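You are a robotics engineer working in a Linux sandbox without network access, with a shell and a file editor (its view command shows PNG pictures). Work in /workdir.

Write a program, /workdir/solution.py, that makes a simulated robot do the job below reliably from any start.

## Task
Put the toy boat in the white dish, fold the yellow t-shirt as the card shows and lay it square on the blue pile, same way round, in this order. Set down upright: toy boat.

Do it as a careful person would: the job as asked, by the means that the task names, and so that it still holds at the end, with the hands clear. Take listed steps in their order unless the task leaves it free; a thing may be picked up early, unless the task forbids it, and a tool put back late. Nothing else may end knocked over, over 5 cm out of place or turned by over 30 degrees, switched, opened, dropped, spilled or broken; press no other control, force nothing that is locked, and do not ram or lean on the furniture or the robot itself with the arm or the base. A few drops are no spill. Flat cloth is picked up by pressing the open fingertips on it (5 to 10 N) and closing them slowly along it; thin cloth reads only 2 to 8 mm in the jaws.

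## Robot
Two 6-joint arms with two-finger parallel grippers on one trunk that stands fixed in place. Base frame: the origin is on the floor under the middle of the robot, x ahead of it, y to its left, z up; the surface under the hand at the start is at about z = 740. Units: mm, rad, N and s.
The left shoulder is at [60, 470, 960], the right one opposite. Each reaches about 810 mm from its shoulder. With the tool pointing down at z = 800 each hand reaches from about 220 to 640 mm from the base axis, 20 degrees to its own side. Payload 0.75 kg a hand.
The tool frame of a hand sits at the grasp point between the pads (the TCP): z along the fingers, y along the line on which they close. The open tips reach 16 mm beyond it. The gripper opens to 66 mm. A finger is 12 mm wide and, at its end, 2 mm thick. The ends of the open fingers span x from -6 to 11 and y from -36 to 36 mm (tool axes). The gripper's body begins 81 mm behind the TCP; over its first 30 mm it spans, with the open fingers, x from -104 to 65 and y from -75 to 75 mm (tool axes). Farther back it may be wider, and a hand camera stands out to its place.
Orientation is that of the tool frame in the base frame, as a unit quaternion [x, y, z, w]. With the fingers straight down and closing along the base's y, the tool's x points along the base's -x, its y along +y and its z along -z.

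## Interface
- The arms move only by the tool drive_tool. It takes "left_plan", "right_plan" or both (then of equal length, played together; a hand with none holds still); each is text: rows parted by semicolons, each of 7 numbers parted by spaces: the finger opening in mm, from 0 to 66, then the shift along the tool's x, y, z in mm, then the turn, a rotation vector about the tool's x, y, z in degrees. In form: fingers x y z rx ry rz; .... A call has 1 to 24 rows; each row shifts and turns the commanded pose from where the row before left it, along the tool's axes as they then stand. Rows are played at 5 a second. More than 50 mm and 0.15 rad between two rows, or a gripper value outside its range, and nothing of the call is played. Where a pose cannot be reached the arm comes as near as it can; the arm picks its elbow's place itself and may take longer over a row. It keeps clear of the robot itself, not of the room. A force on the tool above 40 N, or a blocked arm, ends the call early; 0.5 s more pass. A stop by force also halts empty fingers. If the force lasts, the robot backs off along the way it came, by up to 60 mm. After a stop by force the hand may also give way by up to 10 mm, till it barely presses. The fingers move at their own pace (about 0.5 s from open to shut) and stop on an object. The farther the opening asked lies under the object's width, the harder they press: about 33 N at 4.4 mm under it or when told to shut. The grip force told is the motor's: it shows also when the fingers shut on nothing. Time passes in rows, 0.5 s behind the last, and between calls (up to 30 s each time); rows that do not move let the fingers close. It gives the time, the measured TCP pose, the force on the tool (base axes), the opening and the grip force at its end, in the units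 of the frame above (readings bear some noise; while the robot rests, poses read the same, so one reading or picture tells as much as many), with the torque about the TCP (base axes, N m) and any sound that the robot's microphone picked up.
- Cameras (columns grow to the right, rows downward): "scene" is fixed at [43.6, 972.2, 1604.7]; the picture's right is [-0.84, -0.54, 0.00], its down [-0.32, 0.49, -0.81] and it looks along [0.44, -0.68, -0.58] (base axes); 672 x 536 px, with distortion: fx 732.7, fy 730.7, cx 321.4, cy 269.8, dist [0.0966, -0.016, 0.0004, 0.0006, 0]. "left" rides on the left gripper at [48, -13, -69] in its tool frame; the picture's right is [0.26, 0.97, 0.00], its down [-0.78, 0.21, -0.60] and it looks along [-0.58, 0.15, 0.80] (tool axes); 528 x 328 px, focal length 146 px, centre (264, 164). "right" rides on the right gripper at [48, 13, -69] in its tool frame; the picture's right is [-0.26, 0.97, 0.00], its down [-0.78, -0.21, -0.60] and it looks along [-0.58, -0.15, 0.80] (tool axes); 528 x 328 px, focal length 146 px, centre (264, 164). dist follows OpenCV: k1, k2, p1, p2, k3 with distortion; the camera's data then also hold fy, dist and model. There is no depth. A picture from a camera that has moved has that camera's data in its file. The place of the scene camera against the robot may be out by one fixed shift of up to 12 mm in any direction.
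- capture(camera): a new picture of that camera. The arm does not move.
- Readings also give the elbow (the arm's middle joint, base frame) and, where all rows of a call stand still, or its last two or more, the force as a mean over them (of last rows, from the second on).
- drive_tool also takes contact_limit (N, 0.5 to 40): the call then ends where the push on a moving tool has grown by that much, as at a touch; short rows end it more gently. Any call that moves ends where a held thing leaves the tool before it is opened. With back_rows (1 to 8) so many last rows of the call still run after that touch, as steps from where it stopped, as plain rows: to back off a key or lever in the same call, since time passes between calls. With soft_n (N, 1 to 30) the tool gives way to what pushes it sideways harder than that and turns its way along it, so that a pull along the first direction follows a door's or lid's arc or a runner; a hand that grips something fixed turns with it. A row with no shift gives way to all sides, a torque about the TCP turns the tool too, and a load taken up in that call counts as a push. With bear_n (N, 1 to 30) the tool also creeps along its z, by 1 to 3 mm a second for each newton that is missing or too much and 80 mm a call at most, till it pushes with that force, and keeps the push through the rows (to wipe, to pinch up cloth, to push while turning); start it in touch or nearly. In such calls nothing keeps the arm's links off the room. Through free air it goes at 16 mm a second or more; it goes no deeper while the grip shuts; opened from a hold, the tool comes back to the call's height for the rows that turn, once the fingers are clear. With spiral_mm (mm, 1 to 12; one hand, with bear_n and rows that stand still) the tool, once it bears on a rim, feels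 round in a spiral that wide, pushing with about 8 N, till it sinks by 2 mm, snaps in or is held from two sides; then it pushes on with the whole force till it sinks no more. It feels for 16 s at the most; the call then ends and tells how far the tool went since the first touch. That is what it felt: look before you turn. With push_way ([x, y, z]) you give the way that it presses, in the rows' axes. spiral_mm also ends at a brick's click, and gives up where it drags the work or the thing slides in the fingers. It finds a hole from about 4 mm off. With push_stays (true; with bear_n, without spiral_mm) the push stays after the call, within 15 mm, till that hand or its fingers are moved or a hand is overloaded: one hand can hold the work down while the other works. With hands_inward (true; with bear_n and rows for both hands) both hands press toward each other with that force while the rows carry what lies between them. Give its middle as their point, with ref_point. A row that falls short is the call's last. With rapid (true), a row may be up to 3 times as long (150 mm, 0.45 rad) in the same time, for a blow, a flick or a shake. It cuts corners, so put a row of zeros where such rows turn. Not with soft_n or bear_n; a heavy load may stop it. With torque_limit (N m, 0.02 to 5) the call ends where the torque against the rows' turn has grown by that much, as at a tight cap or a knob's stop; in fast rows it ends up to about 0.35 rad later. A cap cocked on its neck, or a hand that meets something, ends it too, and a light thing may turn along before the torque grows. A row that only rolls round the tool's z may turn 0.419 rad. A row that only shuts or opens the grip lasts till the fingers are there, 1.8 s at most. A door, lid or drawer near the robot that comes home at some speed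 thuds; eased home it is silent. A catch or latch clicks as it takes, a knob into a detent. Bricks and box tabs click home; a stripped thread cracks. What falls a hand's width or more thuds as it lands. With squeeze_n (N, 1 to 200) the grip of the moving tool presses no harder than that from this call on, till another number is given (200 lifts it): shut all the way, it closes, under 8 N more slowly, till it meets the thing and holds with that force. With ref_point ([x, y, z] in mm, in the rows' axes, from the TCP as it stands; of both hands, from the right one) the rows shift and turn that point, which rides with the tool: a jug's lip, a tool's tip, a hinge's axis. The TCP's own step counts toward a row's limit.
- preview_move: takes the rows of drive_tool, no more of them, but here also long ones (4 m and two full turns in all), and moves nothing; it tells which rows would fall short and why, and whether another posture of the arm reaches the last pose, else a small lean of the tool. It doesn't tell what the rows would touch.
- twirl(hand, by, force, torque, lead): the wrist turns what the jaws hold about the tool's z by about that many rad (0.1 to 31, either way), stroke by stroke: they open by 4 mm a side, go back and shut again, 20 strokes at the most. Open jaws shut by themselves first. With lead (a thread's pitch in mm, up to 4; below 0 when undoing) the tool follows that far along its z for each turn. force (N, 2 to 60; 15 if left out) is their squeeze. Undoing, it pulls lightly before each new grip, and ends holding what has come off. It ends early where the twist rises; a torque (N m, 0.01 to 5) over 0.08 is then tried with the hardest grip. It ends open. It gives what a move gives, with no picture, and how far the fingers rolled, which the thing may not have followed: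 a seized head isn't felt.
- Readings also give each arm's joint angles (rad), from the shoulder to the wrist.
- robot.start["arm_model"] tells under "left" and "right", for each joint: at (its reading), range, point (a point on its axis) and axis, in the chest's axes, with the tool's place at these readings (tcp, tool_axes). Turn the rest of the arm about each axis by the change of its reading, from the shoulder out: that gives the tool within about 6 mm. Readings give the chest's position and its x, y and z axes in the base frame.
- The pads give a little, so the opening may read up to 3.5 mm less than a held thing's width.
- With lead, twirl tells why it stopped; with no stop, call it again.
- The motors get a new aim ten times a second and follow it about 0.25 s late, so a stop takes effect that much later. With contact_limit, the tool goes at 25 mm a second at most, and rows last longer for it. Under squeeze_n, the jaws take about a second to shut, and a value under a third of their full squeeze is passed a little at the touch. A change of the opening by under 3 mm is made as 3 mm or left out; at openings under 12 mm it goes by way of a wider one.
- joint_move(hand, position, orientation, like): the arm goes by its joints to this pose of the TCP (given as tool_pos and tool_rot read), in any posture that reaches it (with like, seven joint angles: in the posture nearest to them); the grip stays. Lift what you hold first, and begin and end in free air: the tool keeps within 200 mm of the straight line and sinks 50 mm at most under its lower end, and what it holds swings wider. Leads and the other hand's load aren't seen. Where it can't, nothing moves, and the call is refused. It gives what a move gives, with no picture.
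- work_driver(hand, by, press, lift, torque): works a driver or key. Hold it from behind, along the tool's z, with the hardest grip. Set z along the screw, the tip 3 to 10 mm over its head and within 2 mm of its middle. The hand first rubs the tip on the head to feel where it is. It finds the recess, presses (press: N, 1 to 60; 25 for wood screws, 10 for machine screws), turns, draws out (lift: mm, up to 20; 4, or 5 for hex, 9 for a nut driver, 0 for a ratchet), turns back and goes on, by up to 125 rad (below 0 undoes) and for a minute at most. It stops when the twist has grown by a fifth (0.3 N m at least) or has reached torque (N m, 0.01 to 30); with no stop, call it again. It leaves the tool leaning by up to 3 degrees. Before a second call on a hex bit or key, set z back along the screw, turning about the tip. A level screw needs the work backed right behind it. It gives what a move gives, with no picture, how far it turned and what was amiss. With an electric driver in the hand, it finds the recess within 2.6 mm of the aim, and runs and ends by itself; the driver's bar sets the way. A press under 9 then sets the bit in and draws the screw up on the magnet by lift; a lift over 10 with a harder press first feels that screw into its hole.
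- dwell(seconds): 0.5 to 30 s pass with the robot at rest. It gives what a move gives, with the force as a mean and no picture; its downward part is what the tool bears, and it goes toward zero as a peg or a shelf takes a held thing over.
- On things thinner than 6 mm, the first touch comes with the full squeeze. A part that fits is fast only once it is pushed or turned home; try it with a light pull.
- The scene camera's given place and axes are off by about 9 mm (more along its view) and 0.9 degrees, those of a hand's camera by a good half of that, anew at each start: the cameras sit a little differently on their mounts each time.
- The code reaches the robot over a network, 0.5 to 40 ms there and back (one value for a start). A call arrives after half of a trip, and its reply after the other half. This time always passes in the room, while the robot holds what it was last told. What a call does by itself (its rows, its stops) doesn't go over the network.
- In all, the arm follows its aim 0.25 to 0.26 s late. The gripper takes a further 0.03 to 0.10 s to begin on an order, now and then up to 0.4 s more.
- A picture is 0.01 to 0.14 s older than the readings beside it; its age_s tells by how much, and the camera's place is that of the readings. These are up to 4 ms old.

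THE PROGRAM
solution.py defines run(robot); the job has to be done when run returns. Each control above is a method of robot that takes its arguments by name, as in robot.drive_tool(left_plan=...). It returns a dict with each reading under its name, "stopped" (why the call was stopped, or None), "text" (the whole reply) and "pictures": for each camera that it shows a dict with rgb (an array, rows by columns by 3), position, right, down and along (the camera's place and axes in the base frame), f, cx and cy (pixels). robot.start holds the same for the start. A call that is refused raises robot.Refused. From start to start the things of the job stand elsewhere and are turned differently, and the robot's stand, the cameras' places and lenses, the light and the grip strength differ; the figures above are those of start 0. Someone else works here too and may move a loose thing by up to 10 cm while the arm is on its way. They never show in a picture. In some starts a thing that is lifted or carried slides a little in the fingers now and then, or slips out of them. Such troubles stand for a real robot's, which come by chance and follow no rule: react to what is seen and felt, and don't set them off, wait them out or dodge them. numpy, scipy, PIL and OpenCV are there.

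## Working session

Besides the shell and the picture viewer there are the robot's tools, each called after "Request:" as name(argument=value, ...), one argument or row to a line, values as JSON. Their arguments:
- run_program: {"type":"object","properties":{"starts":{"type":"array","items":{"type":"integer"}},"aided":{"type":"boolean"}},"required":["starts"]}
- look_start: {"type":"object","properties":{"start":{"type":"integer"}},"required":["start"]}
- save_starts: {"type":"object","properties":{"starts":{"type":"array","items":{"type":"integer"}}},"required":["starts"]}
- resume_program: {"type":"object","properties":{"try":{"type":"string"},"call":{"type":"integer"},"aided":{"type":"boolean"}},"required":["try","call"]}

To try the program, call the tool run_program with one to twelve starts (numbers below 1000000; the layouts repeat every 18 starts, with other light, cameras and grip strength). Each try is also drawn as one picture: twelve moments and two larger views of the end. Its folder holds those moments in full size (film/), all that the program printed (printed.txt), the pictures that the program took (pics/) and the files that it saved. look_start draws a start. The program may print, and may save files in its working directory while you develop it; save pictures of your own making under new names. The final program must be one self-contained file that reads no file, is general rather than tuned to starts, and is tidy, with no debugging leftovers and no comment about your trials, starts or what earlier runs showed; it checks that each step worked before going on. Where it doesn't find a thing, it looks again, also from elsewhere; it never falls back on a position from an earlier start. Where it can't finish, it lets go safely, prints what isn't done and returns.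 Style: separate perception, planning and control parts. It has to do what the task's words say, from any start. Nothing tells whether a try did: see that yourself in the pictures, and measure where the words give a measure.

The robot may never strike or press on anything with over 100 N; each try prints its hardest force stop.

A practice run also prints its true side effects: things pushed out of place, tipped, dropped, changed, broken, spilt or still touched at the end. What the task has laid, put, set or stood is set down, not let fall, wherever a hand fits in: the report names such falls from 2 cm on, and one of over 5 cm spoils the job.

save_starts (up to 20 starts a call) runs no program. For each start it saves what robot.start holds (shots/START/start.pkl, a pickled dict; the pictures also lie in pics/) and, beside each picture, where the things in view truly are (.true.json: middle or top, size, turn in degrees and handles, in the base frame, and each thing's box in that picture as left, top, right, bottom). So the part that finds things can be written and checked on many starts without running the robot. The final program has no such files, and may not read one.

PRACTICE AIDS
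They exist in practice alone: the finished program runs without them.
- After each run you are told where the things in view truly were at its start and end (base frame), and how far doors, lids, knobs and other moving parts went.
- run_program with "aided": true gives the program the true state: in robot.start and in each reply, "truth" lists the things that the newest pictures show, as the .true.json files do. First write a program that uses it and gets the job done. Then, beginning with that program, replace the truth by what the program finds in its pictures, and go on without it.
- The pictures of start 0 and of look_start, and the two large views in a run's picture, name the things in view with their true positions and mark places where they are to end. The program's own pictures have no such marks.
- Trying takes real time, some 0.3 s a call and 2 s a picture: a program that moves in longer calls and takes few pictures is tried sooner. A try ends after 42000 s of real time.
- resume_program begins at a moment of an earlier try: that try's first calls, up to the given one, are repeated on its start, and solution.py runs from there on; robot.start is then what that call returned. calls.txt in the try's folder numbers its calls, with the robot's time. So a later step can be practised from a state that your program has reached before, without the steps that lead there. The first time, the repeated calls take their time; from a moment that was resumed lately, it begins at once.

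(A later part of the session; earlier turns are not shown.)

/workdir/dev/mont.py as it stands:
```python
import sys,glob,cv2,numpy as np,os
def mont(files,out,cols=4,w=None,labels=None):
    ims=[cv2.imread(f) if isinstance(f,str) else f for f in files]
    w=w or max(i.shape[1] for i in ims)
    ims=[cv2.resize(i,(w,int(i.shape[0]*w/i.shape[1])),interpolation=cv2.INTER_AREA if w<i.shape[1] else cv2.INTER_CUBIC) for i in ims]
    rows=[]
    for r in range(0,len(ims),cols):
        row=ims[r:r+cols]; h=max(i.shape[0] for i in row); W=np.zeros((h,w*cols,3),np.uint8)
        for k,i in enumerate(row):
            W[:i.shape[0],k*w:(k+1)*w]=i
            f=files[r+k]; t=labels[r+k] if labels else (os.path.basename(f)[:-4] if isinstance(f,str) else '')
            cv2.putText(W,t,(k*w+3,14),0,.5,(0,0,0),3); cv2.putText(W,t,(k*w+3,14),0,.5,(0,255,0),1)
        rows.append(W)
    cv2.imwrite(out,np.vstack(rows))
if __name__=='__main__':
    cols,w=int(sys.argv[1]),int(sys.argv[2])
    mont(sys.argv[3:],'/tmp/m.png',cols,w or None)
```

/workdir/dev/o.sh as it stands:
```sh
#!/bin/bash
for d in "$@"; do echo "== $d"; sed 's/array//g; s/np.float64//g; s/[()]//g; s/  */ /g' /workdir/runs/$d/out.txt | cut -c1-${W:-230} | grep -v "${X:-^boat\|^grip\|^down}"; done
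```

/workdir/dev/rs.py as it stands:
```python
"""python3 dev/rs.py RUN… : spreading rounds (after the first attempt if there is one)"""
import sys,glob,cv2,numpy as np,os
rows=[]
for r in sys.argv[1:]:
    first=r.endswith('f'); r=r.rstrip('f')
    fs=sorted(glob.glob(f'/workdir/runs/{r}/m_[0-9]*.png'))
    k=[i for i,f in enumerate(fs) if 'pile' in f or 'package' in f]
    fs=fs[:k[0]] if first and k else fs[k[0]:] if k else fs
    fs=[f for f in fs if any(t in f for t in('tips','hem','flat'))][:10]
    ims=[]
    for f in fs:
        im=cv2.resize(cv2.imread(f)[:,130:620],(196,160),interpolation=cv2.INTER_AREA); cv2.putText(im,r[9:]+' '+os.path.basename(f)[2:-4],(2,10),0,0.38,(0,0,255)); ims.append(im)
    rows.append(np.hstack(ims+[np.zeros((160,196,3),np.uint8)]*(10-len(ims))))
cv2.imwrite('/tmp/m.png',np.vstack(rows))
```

View /tmp/m.png

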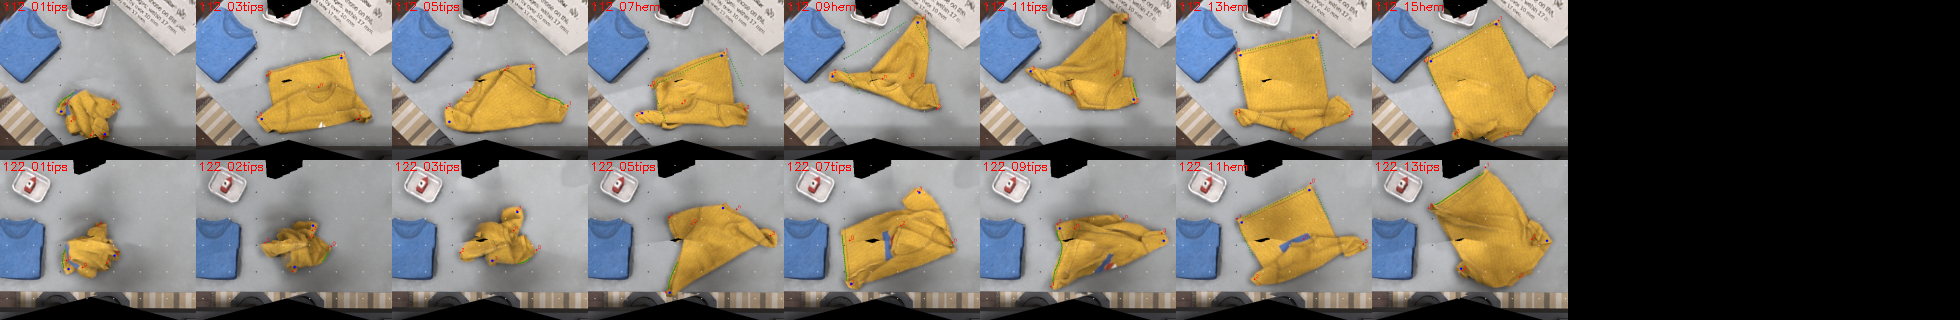

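```bash
cd /workdir; W=200 dev/o.sh 035_start112 | grep -v "^best_frame\|^survey" | head -120
```

```text
== 035_start112
[32 t=22.8 r=47] surveyed Boxcentre=[538.8, 133.8], yaw=-0.7517029837584115, size=[211.1, 181.2] {'name': 'folded blue t-shirt', 'centre': [547.0, 131.0, 771.0], 'size': [189.0, 229.0, 21.0], 'yaw': -
dish Boxcentre=[646.2, -92.5], yaw=1.2566370614359172, size=[121., 96.] [644.0, -90.0, 751.0]
rim 18 [134. 141. 147. 264.]
nudged [576.8 -69.9 752. ] [635.8 -89.1 752. ] [-9.1 10.7 4.1] [-11.6 -5.9 3. ]
dish Boxcentre=[ 676.2, -100. ], yaw=1.2566370614359172, size=[121., 96.] [673.0, -97.0, 751.0]
rim 14 [158. 169. 205. 246.]
dish Boxcentre=[ 675., -100.], yaw=1.2566370614359172, size=[121., 96.] [673.0, -97.0, 751.0]
whole Framecentre=[209.2, -65.6], yaw=-0.5627648822136859 0.23 False
hem fit - None print 516.0
[71 t=71.0 r=104] 01tips [[265.0, -41.0, 742.0], [211.0, -115.0, 742.0], [207.0, -156.0, 741.0], [329.0, -19.0, 741.0]] [329.0, -196.0, 742.0] 813.0
 shut 2.1 'left', 4.5, 3.6, [304., -3., 740.], [-1.5, -0.7, 2.6], 15, 7 'right', 2.8, 31.8, [ 224.2, -170.8, 740. ], [ 4.6, 1.3, 10.7], 157, 38 
 stretch 297 287
 stretch 322 313
 stretch 347 336
 stretch 372 360
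 stretch 397 378
 stretch 422 394
 stretch 447 407
[86 t=91.4 r=591] stretch [[428.0, -49.0, 927.0], [459.0, -320.0, 951.0], [457.0, -349.0, 1214.0], [425.0, 39.0, 1115.0]] [456.0, -207.0, 1072.0] [ 430.2 27.7 1177.6] [ 479.7 -375.2 1205.8] [2.8, 2.4]
whole Framecentre=[ 286.9, -444. ], yaw=1.2985010298955486 0.24 False
hem fit - None print 4.0
[98 t=105.4 r=807] 03tips [[436.0, -38.0, 741.0], [512.0, -319.0, 744.0], [271.0, -378.0, 750.0], [281.0, -6.0, 742.0]] [393.0, -234.0, 746.0] 780.0
 shut 1.5 'left', 2.8, 22.5, [273.2, -19.8, 740. ], [ 0., -2., 2.], -10, 0 'right', 4.9, 3.6, [ 502.5, -319.5, 740. ], [1.5, 1. , 2.9], 58, 0 
 stretch 401 393
 stretch 426 419
 stretch 451 443
 stretch 476 467
 stretch 501 488
 stretch 526 510
 stretch 551 527
 stretch 576 542
[114 t=124.0 r=1137] stretch [[504.0, -207.0, 1033.0], [487.0, -438.0, 1189.0], [432.0, -298.0, 938.0], [435.0, 94.0, 1185.0]] [417.0, -61.0, 1014.0] [ 425.3 96.2 1185.6] [ 485.2 -442.6 1191.3] [2.4, 
whole Framecentre=[ 263. , -421.5], yaw=1.2443326346076444 0.33 False
hem fit - None print 0.0
[126 t=137.6 r=1286] 05tips [[457.0, -198.0, 763.0], [322.0, -433.0, 742.0], [464.0, -293.0, 747.0], [315.0, 21.0, 749.0]] [374.0, -56.0, 742.0] 778.0
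 shut 1.6 'left', 3.1, 32.2, [264.1, 11.4, 740. ], [-1.3, 1.7, 5.1], -148, 7 'right', 2.1, 32.3, [ 462.5, -292.9, 740. ], [-0.1, 0.1, 3.2], 46, 0 
 stretch 390 375
 stretch 415 396
 stretch 440 418
 stretch 465 434
 stretch 490 448
[139 t=154.8 r=1579] stretch [[395.0, -13.0, 957.0], [466.0, -303.0, 911.0], [484.0, -379.0, 1176.0], [441.0, 62.0, 1151.0]] [479.0, -122.0, 1145.0] [ 430.3 48.5 1186.5] [ 483. -396.5 1195.6] [2.8, 2.
whole Framecentre=[ 299.2, -386.1], yaw=1.2506825834814013 0.29 False
hem fit S Framecentre=[ 65.9, -329. ], yaw=0.42225115345127207 print 0.0
[151 t=168.9 r=1758] 07hem [[399.0, -9.0, 742.0], [522.0, -285.0, 743.0], [308.0, -362.0, 752.0], [287.0, 43.0, 743.0]] [331.0, -127.0, 746.0] 779.0
 shut 1.6 'left', 7.0, 6.4, [295.7, 22.3, 740. ], [-0.7, -3.3, 3.8], -21, 0 'right', 3.1, 32.1, [ 512.1, -275.8, 740. ], [0.1, 2.6, 3.2], 69, 0 
[159 t=182.2 r=1968] hem [[240.0, -348.0, 952.0], [283.0, -511.0, 1186.0], [207.0, -429.0, 883.0], [83.0, -180.0, 1171.0]] [156.0, -325.0, 1082.0] [ 96. -183.6 1180.9] [ 290.3 -507. 1190.4] [5.9, 2.8]
whole Framecentre=[ 295.1, -316.7], yaw=0.642493192130274 0.26 False
hem fit S Framecentre=[ 200., -342.], yaw=0.5410520681182421 print 0.0
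[171 t=197.2 r=2090] 09hem [[427.0, -246.0, 756.0], [651.0, -293.0, 742.0], [311.0, -346.0, 753.0], [443.0, 46.0, 750.0]] [425.0, -144.0, 774.0] 779.0
 shut 1.5 'left', 6.6, 3.3, [434.2, 43.5, 740. ], [-1. , -4.6, 4.6], -14, 0 'right', 5.2, 3.7, [ 632.7, -271.2, 740. ], [ 3.8, -0.1, 3.5], 136, 21 
[179 t=211.1 r=2250] hem [[247.0, -388.0, 980.0], [268.0, -531.0, 1179.0], [231.0, -418.0, 876.0], [104.0, -179.0, 1191.0]] [126.0, -319.0, 1067.0] [ 94. -179. 1185.3] [ 287.3 -509.1 1190.1] [2.8, 2.8
whole Framecentre=[ 309.2, -324.3], yaw=0.6408983518352879 0.28 False
hem fit S Framecentre=[ 200., -342.], yaw=0.5410520681182421 print 0.0
[191 t=226.5 r=2397] 11tips [[438.0, -279.0, 742.0], [650.0, -320.0, 763.0], [333.0, -353.0, 747.0], [454.0, 37.0, 771.0]] [367.0, -118.0, 769.0] 779.0
 shut 1.6 'left', 7.3, 4.2, [453.1, 36.8, 740. ], [ 0.1, -1.3, 5.4], 12, 0 'right', 2.8, 29.7, [ 346.6, -350.5, 740. ], [-2. , -1.3, 3.2], -32, 0 
 stretch 427 416
 stretch 452 437
 stretch 477 452
 stretch 502 466
[203 t=241.6 r=2602] stretch [[414.0, -48.0, 880.0], [488.0, -319.0, 890.0], [474.0, -397.0, 1189.0], [428.0, 63.0, 1188.0]] [433.0, -150.0, 1225.0] [ 426.9 59.2 1183.1] [ 485.8 -402.6 1193.4] [4.5, 2
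whole Framecentre=[ 218.2, -300.5], yaw=0.4852920576780526 0.41 True
hem fit S Framecentre=[ 133.4, -246. ], yaw=0.2193842533342032 print 0.0
[215 t=255.3 r=2700] 13hem [[522.0, 2.0, 742.0], [589.0, -299.0, 742.0], [285.0, -424.0, 742.0], [293.0, 0.0, 760.0]] [225.0, -205.0, 754.0] 774.0
 shut 1.5 'left', 0.0, 17.4, [506.8, -14.4, 740. ], [ 1.5, -7.8, 6.5], -17, 28 'right', 8.0, 3.8, [ 578.6, -285. , 740. ], [2.1, 1.6, 2.7], 88, 10 
 shut 8.8 'left', 2.1, 32.1, [500.9, -23.6, 740. ], [ 3.5, -7.5, 6.4], -19, 28 FIRM
[232 t=287.0 r=3005] hem [[128.0, -203.0, 1165.0], [263.0, -480.0, 1189.0], [264.0, -498.0, 853.0], [122.0, -165.0, 870.0]] [196.0, -318.0, 797.0] [ 120. -216.3 1179.5] [ 263.5 -468.6 1191.1] [2.1, 3.
whole Framecentre=[ 194.3, -291.5], yaw=0.4519569800654717 0.68 True
hem fit F Framecentre=[ 191.7, -313.9], yaw=0.5078226153833587 print 0.0
[244 t=301.6 r=3093] 15hem [[490.0, 29.0, 742.0], [644.0, -248.0, 747.0], [379.0, -449.0, 744.0], [218.0, -86.0, 748.0]] [208.0, -274.0, 746.0] 777.0
 shut 1.5 'left', 2.8, 29.2, [484.9, 4.7, 740. ], [ 3. , -6.3, 5.5], -1, 21 'right', 4.9, 4.8, [ 623.5, -242.9, 740. ], [4. , 2.4, 7.4], 29, 28 
[252 t=314.9 r=3211] hem [[128.0, -222.0, 1184.0], [277.0, -472.0, 1170.0], [267.0, -507.0, 892.0], [138.0, -177.0, 881.0]] [182.0, -362.0, 819.0] [ 121.9 -217.1 1184.5] [ 262.1 -470.4 1192.1] [2.8, 4
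Not done: the t-shirt does not lie neatly on the pile the shirt would not lie flat.
Traceback most recent call last:
 File "/workdir/dev/core.py", line 2427, in run
 fold_and_stackbench, boat_job
 ~~~~~~~~~~~~~~^^^^^^^^^^^^^^^^^
 File "/workdir/dev/core.py", line 2399, in fold_and_stack
 frame = Spreaderbench, hands.run
 File "/workdir/dev/core.py", line 2080, in run
 raise Trouble"the shirt would not lie flat"
core.Trouble: the shirt would not lie flat
[267 t=333.6 r=3305] st [[492.0, 11.0, 742.0], [639.0, -250.0, 741.0], [390.0, -418.0, 741.0], [263.0, -92.0, 767.0]] [210.0, -287.0, 742.0] 788.0
[267 t=333.6 r=3305] pile {'name': 'folded blue t-shirt', 'centre': [547.0, 131.0, 771.0], 'size': [189.0, 229.0, 21.0], 'yaw': -133.0, 'tilt': 0, 'foot_top_z': [761.0, 782.0]}
[268 t=335.5 r=3306] end {'name': 'toy boat', 'centre': [678.0, -94.0, 762.0], 'size': [60.0, 28.0, 35.0], 'yaw': 33.0, 'tilt': 0, 'foot_top_z': [745.0, 780.0]}
```

```bash
cd /workdir; python3 dev/rs.py 035_start111 035_start113 035_start115 035_start116 035_start121 035_start125 035_start118 035_start117 035_start110 035_start108; python3 -c "
import cv2; im=cv2.imread('/tmp/m.png'); cv2.imwrite('/tmp/m.png',cv2.resize(im[:,:196*8],None,fx=1.2,fy=1.2))"
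```

```text
(no output)
```

View /tmp/m.png

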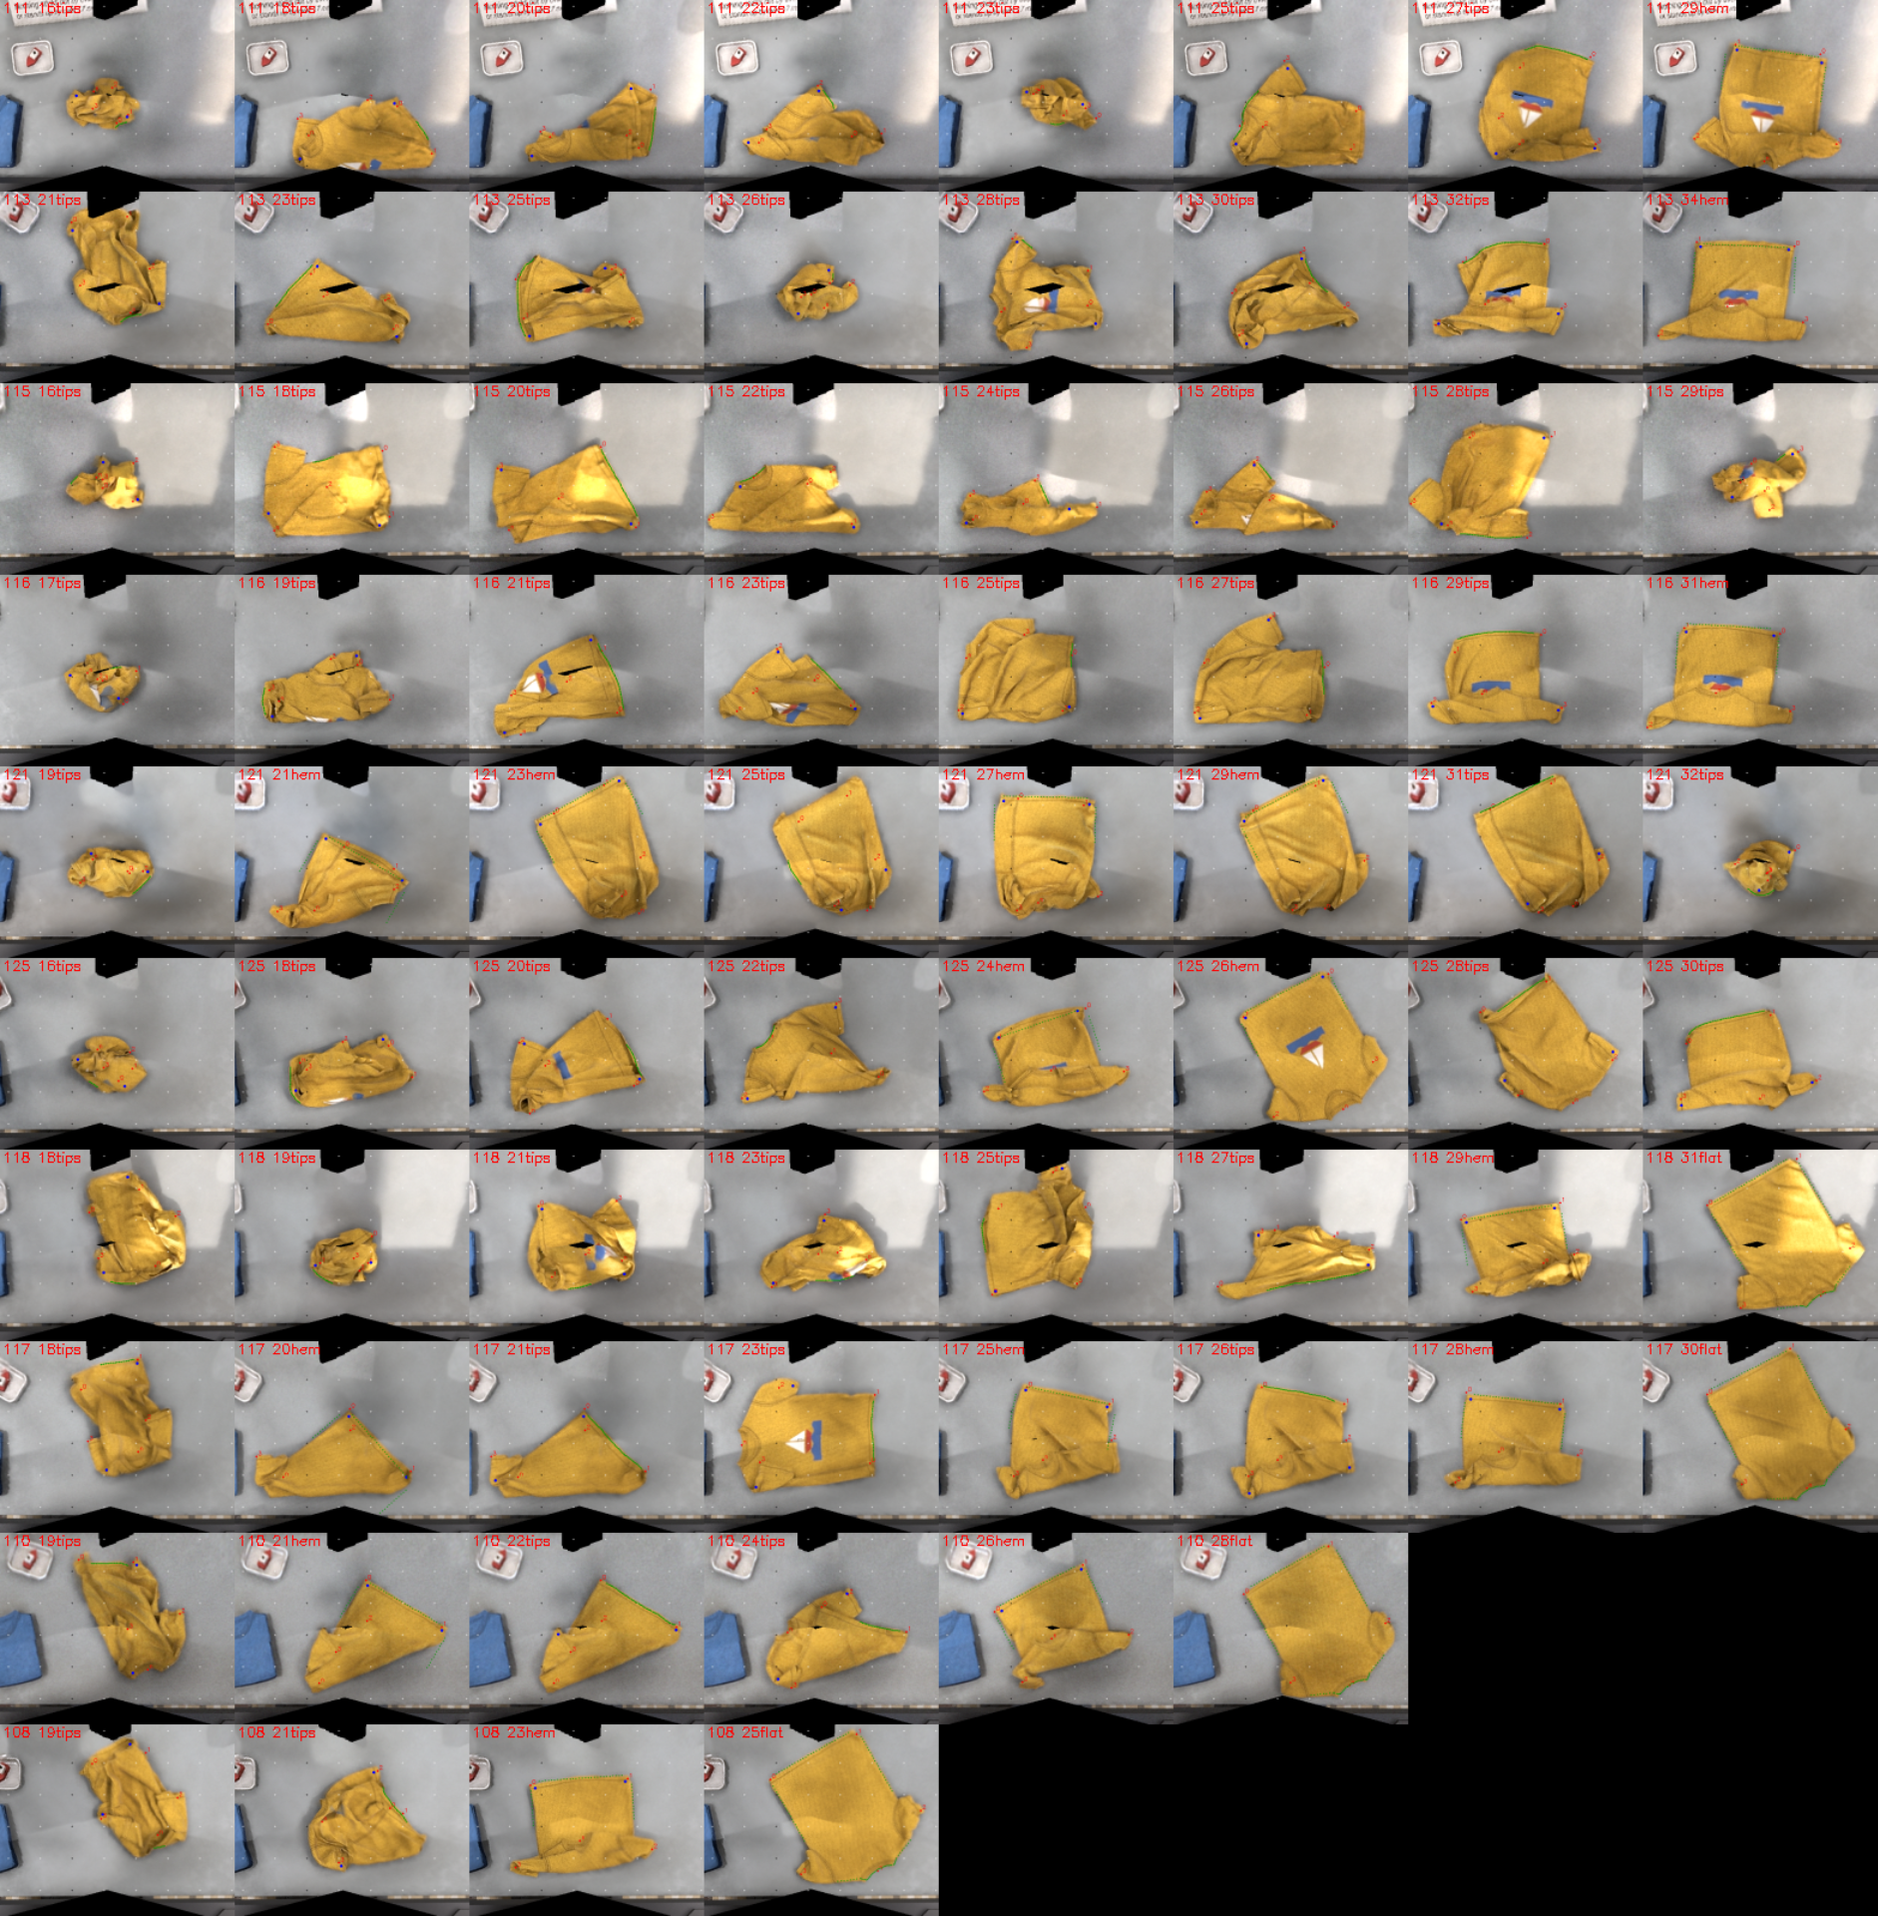

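```bash
cd /workdir; for s in 111 115 116 121 125 108; do W=260 dev/o.sh 035_start$s | grep -A16 "^==\|Folding the shirt again" | grep -A16 "Folding the shirt again" | grep -v "^pile\|best_frame" | head -12; echo; done
```

```text
Folding the shirt again: its edges are not on the pile's
 shut 1.5 'left', 6.0, 8.5, [348., 236., 782.], [-2.8, -0.6, 6.2], -92, 0 
whole Framecentre=[ 368.6, -196.5], yaw=0.8887827895618211 0.21 False
hem fit - None print 4.0
[312 t=392.6 r=3905] 16tips [[335.0, -139.0, 742.0], [360.0, -175.0, 742.0], [445.0, -125.0, 760.0], [379.0, -64.0, 741.0]] [433.0, -67.0, 755.0] 830.0
 shut 1.5 'left', 5.8, 6.0, [418.2, -12.3, 740. ], [-1.7, -3.4, 4.1], -33, 7 'right', 4.8, 28.0, [ 354.7, -172.6, 740. ], [-0.9, -0.5, 5.8], -33, 0 
 stretch 297 290
 stretch 322 315
 stretch 347 340
 stretch 372 361
 stretch 397 379
 stretch 422 392

Folding the shirt again: its edges are not on the pile's
 shut 1.5 'left', 4.8, 33.4, [412., 290., 782.], [-0.7, 0.5, 9.3], -107, 0 
pushed [-1. 99.2] [-5.8 -1.3 -6.4] [ 5.9 -7.4 -5.2]
whole Framecentre=[ 420. , -210.7], yaw=1.9053516173837546 0.28 False
hem fit - None print 12.0
[310 t=390.7 r=3634] 16tips [[391.0, -96.0, 743.0], [349.0, -190.0, 741.0], [469.0, -192.0, 750.0], [418.0, -96.0, 777.0]] [425.0, -76.0, 742.0] 829.0
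 shut 1.5 'left', 1.9, 31.8, [470.1, -87.6, 740. ], [ 2.5, -9.1, 6.5], -74, 38 'right', 3.4, 32.8, [ 359.7, -210.4, 740. ], [-0.8, 1.6, 4.6], -51, 28 
 stretch 297 294
 stretch 322 320
 stretch 347 339
 stretch 372 358

Folding the shirt again: its edges are not on the pile's
[305 t=402.1 r=4042] STOPPED stopped in row 4 left hand: the held thing left the tool; the commanded pose is now the measured one
 shut 1.5 'left', 3.6, 32.9, [408., 210., 782.], [ 1.9, -0.7, 9.1], -101, 0 
pushed [ -3.9 162.3] [-4.6 -1.7 -7.7] [ 6. -6.3 -5.2]
whole Framecentre=[ 68.8, -211.9], yaw=0.20599804862465504 0.11 False
hem fit - None print 2044.0
[336 t=449.1 r=4450] 17tips [[315.0, -160.0, 742.0], [418.0, -201.0, 741.0], [393.0, -79.0, 769.0], [389.0, -95.0, 741.0]] [412.0, -47.0, 751.0] 815.0
 shut 1.5 'left', 2.4, 32.3, [405.3, 6.7, 740. ], [-0.3, -1.8, 8. ], -17, 0 'right', 5.2, 5.0, [ 336.9, -149.9, 740. ], [ 1.1, -2.1, 9.6], -53, 28 
 stretch 297 281
 stretch 322 297
 stretch 347 309

Folding the shirt again: its edges are not on the pile's
pushed [ 0. -74.] [-5.7 7. -1.8] [-6.7 3.5 4.8]
[322 t=409.4 r=3739] 17pile [[423.0, 230.0, 788.0], [409.0, 109.0, 783.0], [368.0, 151.0, 788.0], [373.0, 226.0, 801.0]] [455.0, 188.0, 775.0] 832.0
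 shut 1.5 'left', 0.0, 21.0, [421. , 265.4, 786. ], [-1.9, 1.2, 0.9], 85, 0 'right', 2.0, 27.1, [423.1, 105.8, 786. ], [ 2.1, 3.3, -3.8], 70, 31 
 shut 7.4 'left', 4.4, 3.5, [409.4, 270.8, 786. ], [-0.6, -0.6, 2.6], -81, 17 FIRM
[340 t=442.8 r=4356] stretch [[453.0, -91.0, 825.0], [506.0, -250.0, 814.0], [508.0, -268.0, 1051.0], [462.0, -31.0, 1036.0]] [532.0, -124.0, 1175.0] [ 469.3 -55.5 1185.2] [ 524.5 -219.2 1194.4] [4.1, 2.0]
HANDS MEET {'left': [ 311.7, -123.5, 780. ], 'right': [ 366.9, -275.4, 780. ]}
Trying again: a move would make the hands meet
pushed [-0.7 72.6] [ -5.1 -1.2 -10.4] [ 5.5 -8.4 -5.1]

Folding the shirt again: its edges are not on the pile's
 shut 1.5 'left', 4.4, 6.9, [414., 156., 782.], [-0.6, 0.4, 10.1], -84, 0 
pushed [ -2.8 127.5] [-1.9 -4.4 -6.8] [ 6.8 -9.5 -5. ]
whole Framecentre=[ 325.8, -219. ], yaw=0.5449601256911266 0.24 False
hem fit - None print 88.0
[339 t=436.6 r=4521] 16tips [[335.0, -145.0, 741.0], [373.0, -189.0, 742.0], [424.0, -181.0, 747.0], [376.0, -99.0, 741.0]] [434.0, -79.0, 744.0] 819.0
 shut 1.5 'left', 2.4, 21.2, [400.5, -17.2, 740. ], [ 0.7, -1.5, 5.2], -18, 3 'right', 0.0, 25.5, [ 320.1, -169.1, 740. ], [-0.8, -4. , 9.3], -62, 21 
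 shut 3.7 'right', 4.4, 32.8, [ 330. , -170.3, 740. ], [ 7.6, 1.6, 11.8], 102, 34 FIRM
 stretch 297 285
 stretch 322 301
 stretch 347 314

Folding the shirt again: it is not the size of the others
pushed [ -0. -74.] [-4.6 6. -5. ] [-5.1 6.2 2.4]
[343 t=431.7 r=4552] 17pile [[464.0, 180.0, 786.0], [474.0, 42.0, 784.0], [410.0, 60.0, 790.0], [451.0, 143.0, 787.0]] [503.0, 138.0, 783.0] 816.0
 shut 1.5 'left', 2.9, 3.8, [451.3, 197.9, 786. ], [-1.5, -0.1, 1.2], 85, 0 'right', 4.0, 30.0, [487. , 56.1, 786. ], [-0.3, 4.1, 5.5], 85, 34 
[352 t=448.5 r=4830] stretch [[472.0, -132.0, 787.0], [504.0, -312.0, 803.0], [592.0, -251.0, 1068.0], [449.0, -91.0, 1005.0]] [516.0, -190.0, 1161.0] [ 462. -126.1 1184. ] [ 521.3 -255.6 1190.8] [2.6, 4.0]
pushed [-13.3 156.7] [-2.7 -2.1 -7.2] [ 7.2 -9.7 -5.6]
```

```bash
cd /workdir; cat dev/src/p20_control.py; grep -h "TEXT" runs/03[2-5]_start*/out.txt | cut -c1-220 | head -40
```

```text
# ======================================================================================
# Control
# ======================================================================================

OPEN, SHUT = 66.0, 0.0
ROWS_PER_CALL = 24
ROW_SHIFT, ROW_TURN = 46.0, 0.135
HAND_GAP = 14.0

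Leg = namedtuple("Leg", "poses grips step rows", defaults=({}, {}, 44.0, 1))


class Arms:
    """Moves both hands to true poses.

    The robot takes steps relative to its last command, so that command is tracked here.
    `offset` holds the calibrated errors of the joint readings, `push` what is added to
    the commanded joints to overcome their friction. After a stop a hand is `adrift`: its
    command is known only roughly until it is anchored again.
    """

    def __init__(self, robot):
        self.robot = robot
        self.offset = {hand: np.zeros(6) for hand in HANDS}
        self.push = {hand: np.zeros(6) for hand in HANDS}
        self.grip = {hand: OPEN for hand in HANDS}
        self.read, self.opening, self.force = {}, {}, {}
        self.adrift = set(HANDS)
        self._note(robot.start)
        self.command = dict(self.read)
        self.goal = dict(self.read)

    def _note(self, reply):
        self.time = reply["time_s"]
        for hand in HANDS:
            axes = Rotation.from_quat(reply[hand + "_tool_rot"]).as_matrix()
            self.read[hand] = Pose(np.array(reply[hand + "_tool_pos"], float), axes)
            self.opening[hand] = reply[hand + "_opening"]
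            self.force[hand] = np.array(reply[hand + "_wrist_force"], float)

    def _shifted(self, hand, pose, change):
        q = inverse(hand, pose)
        return pose if q is None else forward(hand, q + change)

    def pose(self, hand):
        """Where the tool truly is."""
        return self._shifted(hand, self.read[hand], self.offset[hand])

    def tip(self, hand):
        return tip_of(self.pose(hand))

    def set_offsets(self, offset):
        self.offset = offset
        self.goal = {hand: self._shifted(hand, self.command[hand], offset[hand] - self.push[hand])
                     for hand in HANDS}

    def _row(self, hand, pose, grip):
        last = self.command[hand]
        aim = self._shifted(hand, pose, self.push[hand] - self.offset[hand])
        shift = np.round(last.R.T @ (aim.p - last.p), 2)
        turn = np.round(np.degrees(to_rotvec(last.R.T @ aim.R)), 3)
        self.command[hand] = Pose(last.p + last.R @ shift, last.R @ from_rotvec(np.radians(turn)))
        return "%.1f %.2f %.2f %.2f %.3f %.3f %.3f" % (grip, *shift, *turn)

    @staticmethod
    def _count_rows(starts, ends, step, turn):
        return int(np.ceil(max([max(norm(ends[h].p - starts[h].p) / step,
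                                    norm(to_rotvec(starts[h].R.T @ ends[h].R)) / turn) for h in ends] + [1])))

    def _feasible(self, poses, others):
        """The poses, leaned as far as the arms' reach and the other hand demand."""
        fixed = {hand: made_reachable(hand, pose) for hand, pose in poses.items()}
        if any(pose is None for pose in fixed.values()):
            print('UNREACHABLE', {h: (tip_of(p), p.R[:, 2]) for h, p in poses.items() if fixed[h] is None})  #DBG
            raise OutOfReach("a move would leave the arms' reach")
        fixed = kept_apart({**others, **fixed}, poses, min(hand_gap(*others.values()), HAND_GAP))
        if fixed is None:
            print('HANDS MEET', {h: tip_of(p) for h, p in poses.items()})  #DBG
            raise OutOfReach("a move would make the hands meet")
        return {hand: fixed[hand] for hand in poses}

    def _interpolate(self, legs, rapid):
        """One (poses, grips) pair for each row; every pose is one that the arm can reach."""
        rows, poses, grips = [], dict(self.goal), dict(self.grip)
        most_shift, most_turn = np.array([ROW_SHIFT, ROW_TURN]) * (3 if rapid else 1)
        for leg in legs:
            starts, ends, grips = dict(poses), self._feasible(leg.poses, poses), {**grips, **leg.grips}
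            count = max(leg.rows, self._count_rows(starts, ends, leg.step, 0.9 * most_turn))
            for t in np.arange(1, count + 1) / count:
                stop = self._feasible({hand: blend(starts[hand], ends[hand], t) for hand in ends}, poses)
                pieces = self._count_rows(poses, stop, most_shift, most_turn)
                rows += [({**poses, **{hand: blend(poses[hand], stop[hand], part) for hand in stop}}, grips)
                         for part in np.arange(1, pieces + 1) / pieces]
                poses = rows[-1][0]
        return rows

    def move(self, *legs, **options):
        """Plays the legs one after the other; False if the robot stopped or fell short on the way."""
        hands = [h for h in HANDS if any(h in leg.poses or h in leg.grips for leg in legs)]
        if any(leg.step > ROW_SHIFT for leg in legs):
            options["rapid"] = True
        rows = self._interpolate(legs, "rapid" in options)
        for first in range(0, len(rows), ROWS_PER_CALL):
            part = rows[first:first + ROWS_PER_CALL]
            plans = {hand + "_plan": ";".join(self._row(hand, poses[hand], grips[hand]) for poses, grips in part)
                     for hand in hands}
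            reply = self.robot.drive_tool(**plans, **options)
            self._note(reply)
            self.goal, self.grip = part[-1]
            short = [hand for hand in hands if hand + " hand out of reach" in reply["text"]]
            self.adrift.update(short)
            if 'out of reach' in reply['text']: print('TEXT', short, [l for l in reply['text'].split('\n') if 'out of reach' in l])  #DBG
            if reply["stopped"] or any(norm(self.tip(hand) - tip_of(self.goal[hand])) > 30 for hand in short):
                for hand in hands:
                    self._restart_from_reading(hand)
                return False
        return True

    def _restart_from_reading(self, hand):
        self.adrift.add(hand)
        self.command[hand] = self.read[hand]
        self.goal[hand] = self.pose(hand)
        self.push[hand] = np.zeros(6)

    def book_creep(self, hand):
        """Takes the level way that a pressing move has crept into the tracked command."""
        crept = at_height(self.tip(hand) - tip_of(self.goal[hand]), 0)
        self.goal[hand], self.command[hand] = moved(self.goal[hand], crept), moved(self.command[hand], crept)
        self.adrift.add(hand)

    def go(self, poses, step=44.0):
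        """A straight move that ends at rest."""
        return self.move(Leg(poses, step=step), Leg())

    def anchor(self, hand, pose):
        """A move in free air to an absolute pose, which makes the tracked command exact."""
        aim = self._shifted(hand, pose, -self.offset[hand])
        self._note(self.robot.joint_move(hand=hand, position=aim.p.tolist(),
                                         orientation=Rotation.from_matrix(aim.R).as_quat().tolist()))
        self.command[hand], self.goal[hand], self.push[hand] = aim, pose, np.zeros(6)
        self.adrift.discard(hand)

    def settle(self, hands, tolerance=2.0, tries=3):
        """Works off what friction leaves between the goal and the true fingertips."""
        for _ in range(tries):
            off = [h for h in hands if norm(self.tip(h) - tip_of(self.goal[h])) > tolerance]
            if not off:
                return
            for hand in off:
                error = inverse(hand, self.goal[hand]) - inverse(hand, self.pose(hand))
                self.push[hand] = np.clip(self.push[hand] + error, -0.035, 0.035)
            self.move(Leg({hand: self.goal[hand] for hand in off}))

    def capture(self, hand):
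        return Shot(hand, self.robot.capture(camera=hand)["pictures"][hand], self.read[hand], self.opening[hand])


TEXT 0]] / stopped in row 1 (left hand): the held thing left the tool; the commanded pose is now the measured one
TEXT 0]]
TEXT 0]] / stopped in row 5 (right hand): the held thing left the tool; the commanded pose is now the measured one
TEXT 0]] / stopped in row 3 (right hand): the held thing left the tool; the commanded pose is now the measured one
TEXT 0]] / stopped in row 1 (left hand): the held thing left the tool; the commanded pose is now the measured one
TEXT ['left'] ['left hand out of reach, approached as far as the arm can: row 20 (row 20: joint 6 at its end (1 is at the shoulder); short by 7.0 mm and 0.105 rad)']
TEXT ['left'] ['left hand out of reach, approached as far as the arm can: row 1 (row 1: the arm is stretched; short by 0.0 mm and 0.052 rad)']
```

```bash
cd /workdir; for d in runs/03[2-5]_start*; do echo -n "${d#runs/}: "; grep -E "^\[[0-9]+ t=.*\] [0-9]+pile|JUDGE" $d/out.txt | sed -E 's/.*JUDGE [0-9] ([0-9.inf]+).*/[\1]/; s/.*pile .* ([0-9]+)\.0$/\1/' | tr '\n' ' '; echo; done
```

```text
032_start54: 827 [0.43] 
032_start59: 826 [0.47] 
032_start61: 839 [1.28] 
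032_start62: 
032_start63: 819 [0.35] 
032_start64: 831 [0.32] 
032_start65: [inf] 
032_start67: [inf] 
032_start68: 831 [0.74] 
032_start69: 
032_start70: 
032_start75: 833 [0.78] 
033_start71: 836 [0.93] 
033_start73: 820 [0.81] 
033_start74: 829 [0.73] 
033_start76: [inf] 
033_start78: 824 [0.67] 
033_start79: 830 [inf] 
033_start80: 835 [0.37] 
033_start81: 833 [0.32] 
033_start83: 826 [0.74] 
033_start84: 829 [1.03] 
033_start87: 833 [2.33] 
033_start88: 830 [1.68] 
034_start101: 813 [0.68] 817 [0.52] 
034_start102: 813 [0.46] 815 [0.52] 
034_start104: 812 [0.75] 
034_start105: 813 [0.56] 816 [0.53] 
034_start106: 819 [1.32] 816 [0.49] 
034_start90: 815 [0.45] 815 [0.6] 
034_start91: 813 [0.6] 
034_start93: 818 [1.06] 814 [0.69] 
034_start94: [inf] 
034_start95: 817 [0.76] 
034_start97: 814 [0.97] 
034_start98: 813 [0.62] 810 [0.42] 
035_start108: 813 815 818 816 [0.83] 816 810 [0.44] 
035_start110: 814 825 828 819 [0.45] 819 816 831 [0.6] 
035_start111: 818 820 821 [0.99] 
035_start112: 
035_start113: 817 817 826 820 [0.65] 820 
035_start115: 814 814 826 [0.66] 
035_start116: 814 814 826 823 [0.98] 
035_start117: 813 813 829 [0.62] 829 819 831 [0.58] 
035_start118: 816 816 820 [0.7] 820 812 816 [0.84] 
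035_start121: 811 811 833 [0.79] 832 
035_start122: 
035_start125: 817 820 819 [0.71] 
```

```bash
cd /workdir/dev; cat hm.py; cat pl.py; cat t62.py; cat t63.py
```

```text
"""height maps on the pile: python3 hm.py RUN…"""
from exp import *
from mont import mont
import re
def relief(S,frame,G,zs):
    class W: xy=frame.world(G.xy); shape=G.shape
    costs=[]
    for z in zs:
        P=[flatten(s,W,z) for s in S]; f=[]
        for p,q in P:
            g=np.log(np.maximum(p,0.02)); g=cv2.GaussianBlur(g,None,0.8)-cv2.GaussianBlur(g,None,4); g/=np.sqrt(cv2.GaussianBlur((g*g).sum(2),None,4)+1e-5)[...,None]; f.append(g*(q>0)[...,None])
        c=sum((a*b).sum(2) for a,b in itertools.combinations(f,2)); costs.append(cv2.GaussianBlur(c,None,4))
    costs=ndimage.gaussian_filter1d(np.array(costs),0.7,axis=0); H=zs[costs.argmax(0)]; H=ndimage.median_filter(H,5)
    class W2: xy=frame.world(G.xy); shape=G.shape
    out=np.zeros(G.shape+(3,),np.float32)
    for z in np.unique(H): out[H==z]=mosaic(S,W2,z,1)[0][H==z]
    return H,out
if __name__=='__main__':
    ims=[];names=[]
    for run in sys.argv[1:]:
        S,t,room=load(f'{run}/s_st'); l=[l for l in open(f'/workdir/runs/{run}/out.txt') if '] pile {' in l][-1]; b=eval(l[l.index('{'):]); fr=Frame(V(*b['centre'][:2]),np.radians(b['yaw']+90))
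        G=Grid((-150,-140),(150,140),1.5); H,out=relief(S,fr,G,np.arange(738.,850,2.5))
        im=cv2.resize(top(out,scale=170),None,fx=2,fy=2,interpolation=cv2.INTER_CUBIC); hv=cv2.resize(cv2.applyColorMap(np.clip((H-772)*4,0,255).astype(np.uint8)[::-1,::-1],cv2.COLORMAP_JET),None,fx=2,fy=2)
        for i in (im,hv): cv2.polylines(i,[px(G,V(*[(a*114.5,c*94.5) for a,c in((1,1),(1,-1),(-1,-1),(-1,1))]))*2],True,(255,255,255),1)
        Y=is_yellow(out)&(H>770); print(run,'top',t['top_z'],'pct',np.percentile(H[ndimage.binary_erosion(Y,iterations=4)],[5,25,50,75,95,99.5])-782 if Y.sum()>2000 else '')
        ims+=[im,hv]; names+=[run[4:],'']
    mont(ims,'/tmp/m.png',4,376,names)
"""pile views: python3 pl.py RUNNO…"""
from exp import *
from mont import mont
import glob
ims=[];ns=[];G=Grid((-170,-140),(150,140),1.0)
for f in sorted(sum((glob.glob(f'../runs/{a}*/s_??pile.pkl') for a in sys.argv[1:]),[])):
    S,t,room=load(f[8:-4]); pile=room.pile
    class W: xy=pile.world(G.xy); shape=G.shape
    im=top(mosaic(S,W,PILE_TOP+16)[0],scale=170); dot(im,G,pile.local(t['neck'])); poly(im,G,pile.local(Box(pile.world((3, 0)), pile.yaw, pile.size + ROUNDED_EDGE).corners()),(255,255,255))
    ims.append(im); ns.append(f[8:-8].replace('_start',' ').replace('/s_',' '))
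mont(ims,'/tmp/m.png',8,240,ns)
from exp import *
import glob,re
num=lambda s: np.array(re.findall(r'-?\d+\.?\d*(?:e-?\d+)?',s.replace('float64','')),float)
R=[]
for f in sorted(sum((glob.glob(f'../runs/{a}*/out.txt') for a in sys.argv[1:]),[])):
    L=open(f).read().split('\n'); d={}; hist=[]
    for l in L:
        if l.startswith('frame'):
            x=num(l); fr=Frame(x[:2],np.radians(x[2])); e=x[4:].reshape(-1,3); d={'asym':(e[:3,1]-e[:3,2]).mean()/2,'asymf':(e[4:6,1]-e[4:6,2]).mean()/2}
        elif re.match(r'\[.*?\] \d\dfold',l):
            x=num(l.split('fold')[1]); d['n_strip']=fr.local(x[12:14])[1]
        elif l.startswith('package'):
            x=num(l); pk=Box(x[:2],x[2],x[3:5]); d['pkyaw']=x[5]; g=x[6:10].reshape(2,2); d['gmid']=g[:,1].mean(); d['gdu']=g[0,0]-g[1,0]; sh={}
        elif re.match(r'\[.*?\] \d\dpackage',l):
            x=num(l.split('package')[1]); d['n_pack']=fr.local(x[12:14])[1]
        elif l.startswith('pile Box'):
            x=num(l); pile=Box(x[:2],x[2],x[3:5])
        elif l.startswith('hanging'): x=num(l); d['oL'],d['oR']=x
        elif re.match(r'\[.*?\] over',l):
            x=num(l.split('over')[1]); a,b=x[15:18],x[18:21]; d['n_over']=(pile.local(x[12:14])-pile.local((a+b)/2))[1]; d['dz']=a[2]-b[2]; d['hmid']=pile.local((a+b)/2)[1]; d['drop']=(a[2]+b[2])/2-x[14]; d['u_over']=(pile.local(x[12:14])-pile.local((a+b)/2))[0]
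        elif re.match(r'\[.*?\] \d\dpile',l):
            x=num(l.split('pile')[1]); d['n_pile']=pile.local(x[12:14])[1]; d['u_pile']=pile.local(x[12:14])[0]
        elif l.startswith('  size'):
            x=num(l.split('neck')[1]); d['meas']=x[1] if 'False' not in l else np.nan; d['run']=f[8:-8]; R.append(d); d=dict(d)
K=['n_strip','asym','asymf','n_pack','pkyaw','gmid','gdu','oL','oR','dz','drop','u_over','n_over','hmid','n_pile','u_pile','meas']
print(' '*14,*['%7s'%k for k in K])
for d in R: print('%-14s'%d['run'],*['%7.1f'%d.get(k,np.nan) for k in K])
A=np.array([[d.get(k,np.nan) for k in K] for d in R]); print('%-14s'%'mean',*['%7.1f'%v for v in np.nanmean(A,0)]); print('%-14s'%'sd',*['%7.1f'%v for v in np.nanstd(A,0)])
pickle.dump(R,open('/tmp/neck.pkl','wb'))
import pickle,numpy as np
R=pickle.load(open('/tmp/neck.pkl','rb'))
for d in R: d['do']=d['oL']-d['oR']; d['e']=d['dz']-d['gdu']
def reg(y,xs):
    A=np.array([[d[k] for k in xs]+[1,d[y]] for d in R]); A=A[np.isfinite(A).all(1)]
    X,Y=A[:,:-1],A[:,-1]; c=np.linalg.lstsq(X,Y,rcond=None)[0]; r=Y-X@c; se=np.sqrt(np.diag(np.linalg.inv(X.T@X))*r.var()*len(r)/(len(r)-len(c)))
    print(y,len(r),*['%s %.2f±%.2f'%t for t in zip(xs+['1'],c,se)],'sd %.1f -> %.1f'%(Y.std(),r.std()))
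for y in ('n_over','n_pile','meas'):
    reg(y,['n_pack','gmid','gdu','do','e']); reg(y,['n_pack','gmid','do']); reg(y,['n_pack','do'])
reg('n_pile',['n_over']); reg('meas',['n_over']); reg('u_pile',['drop','u_over'])
```

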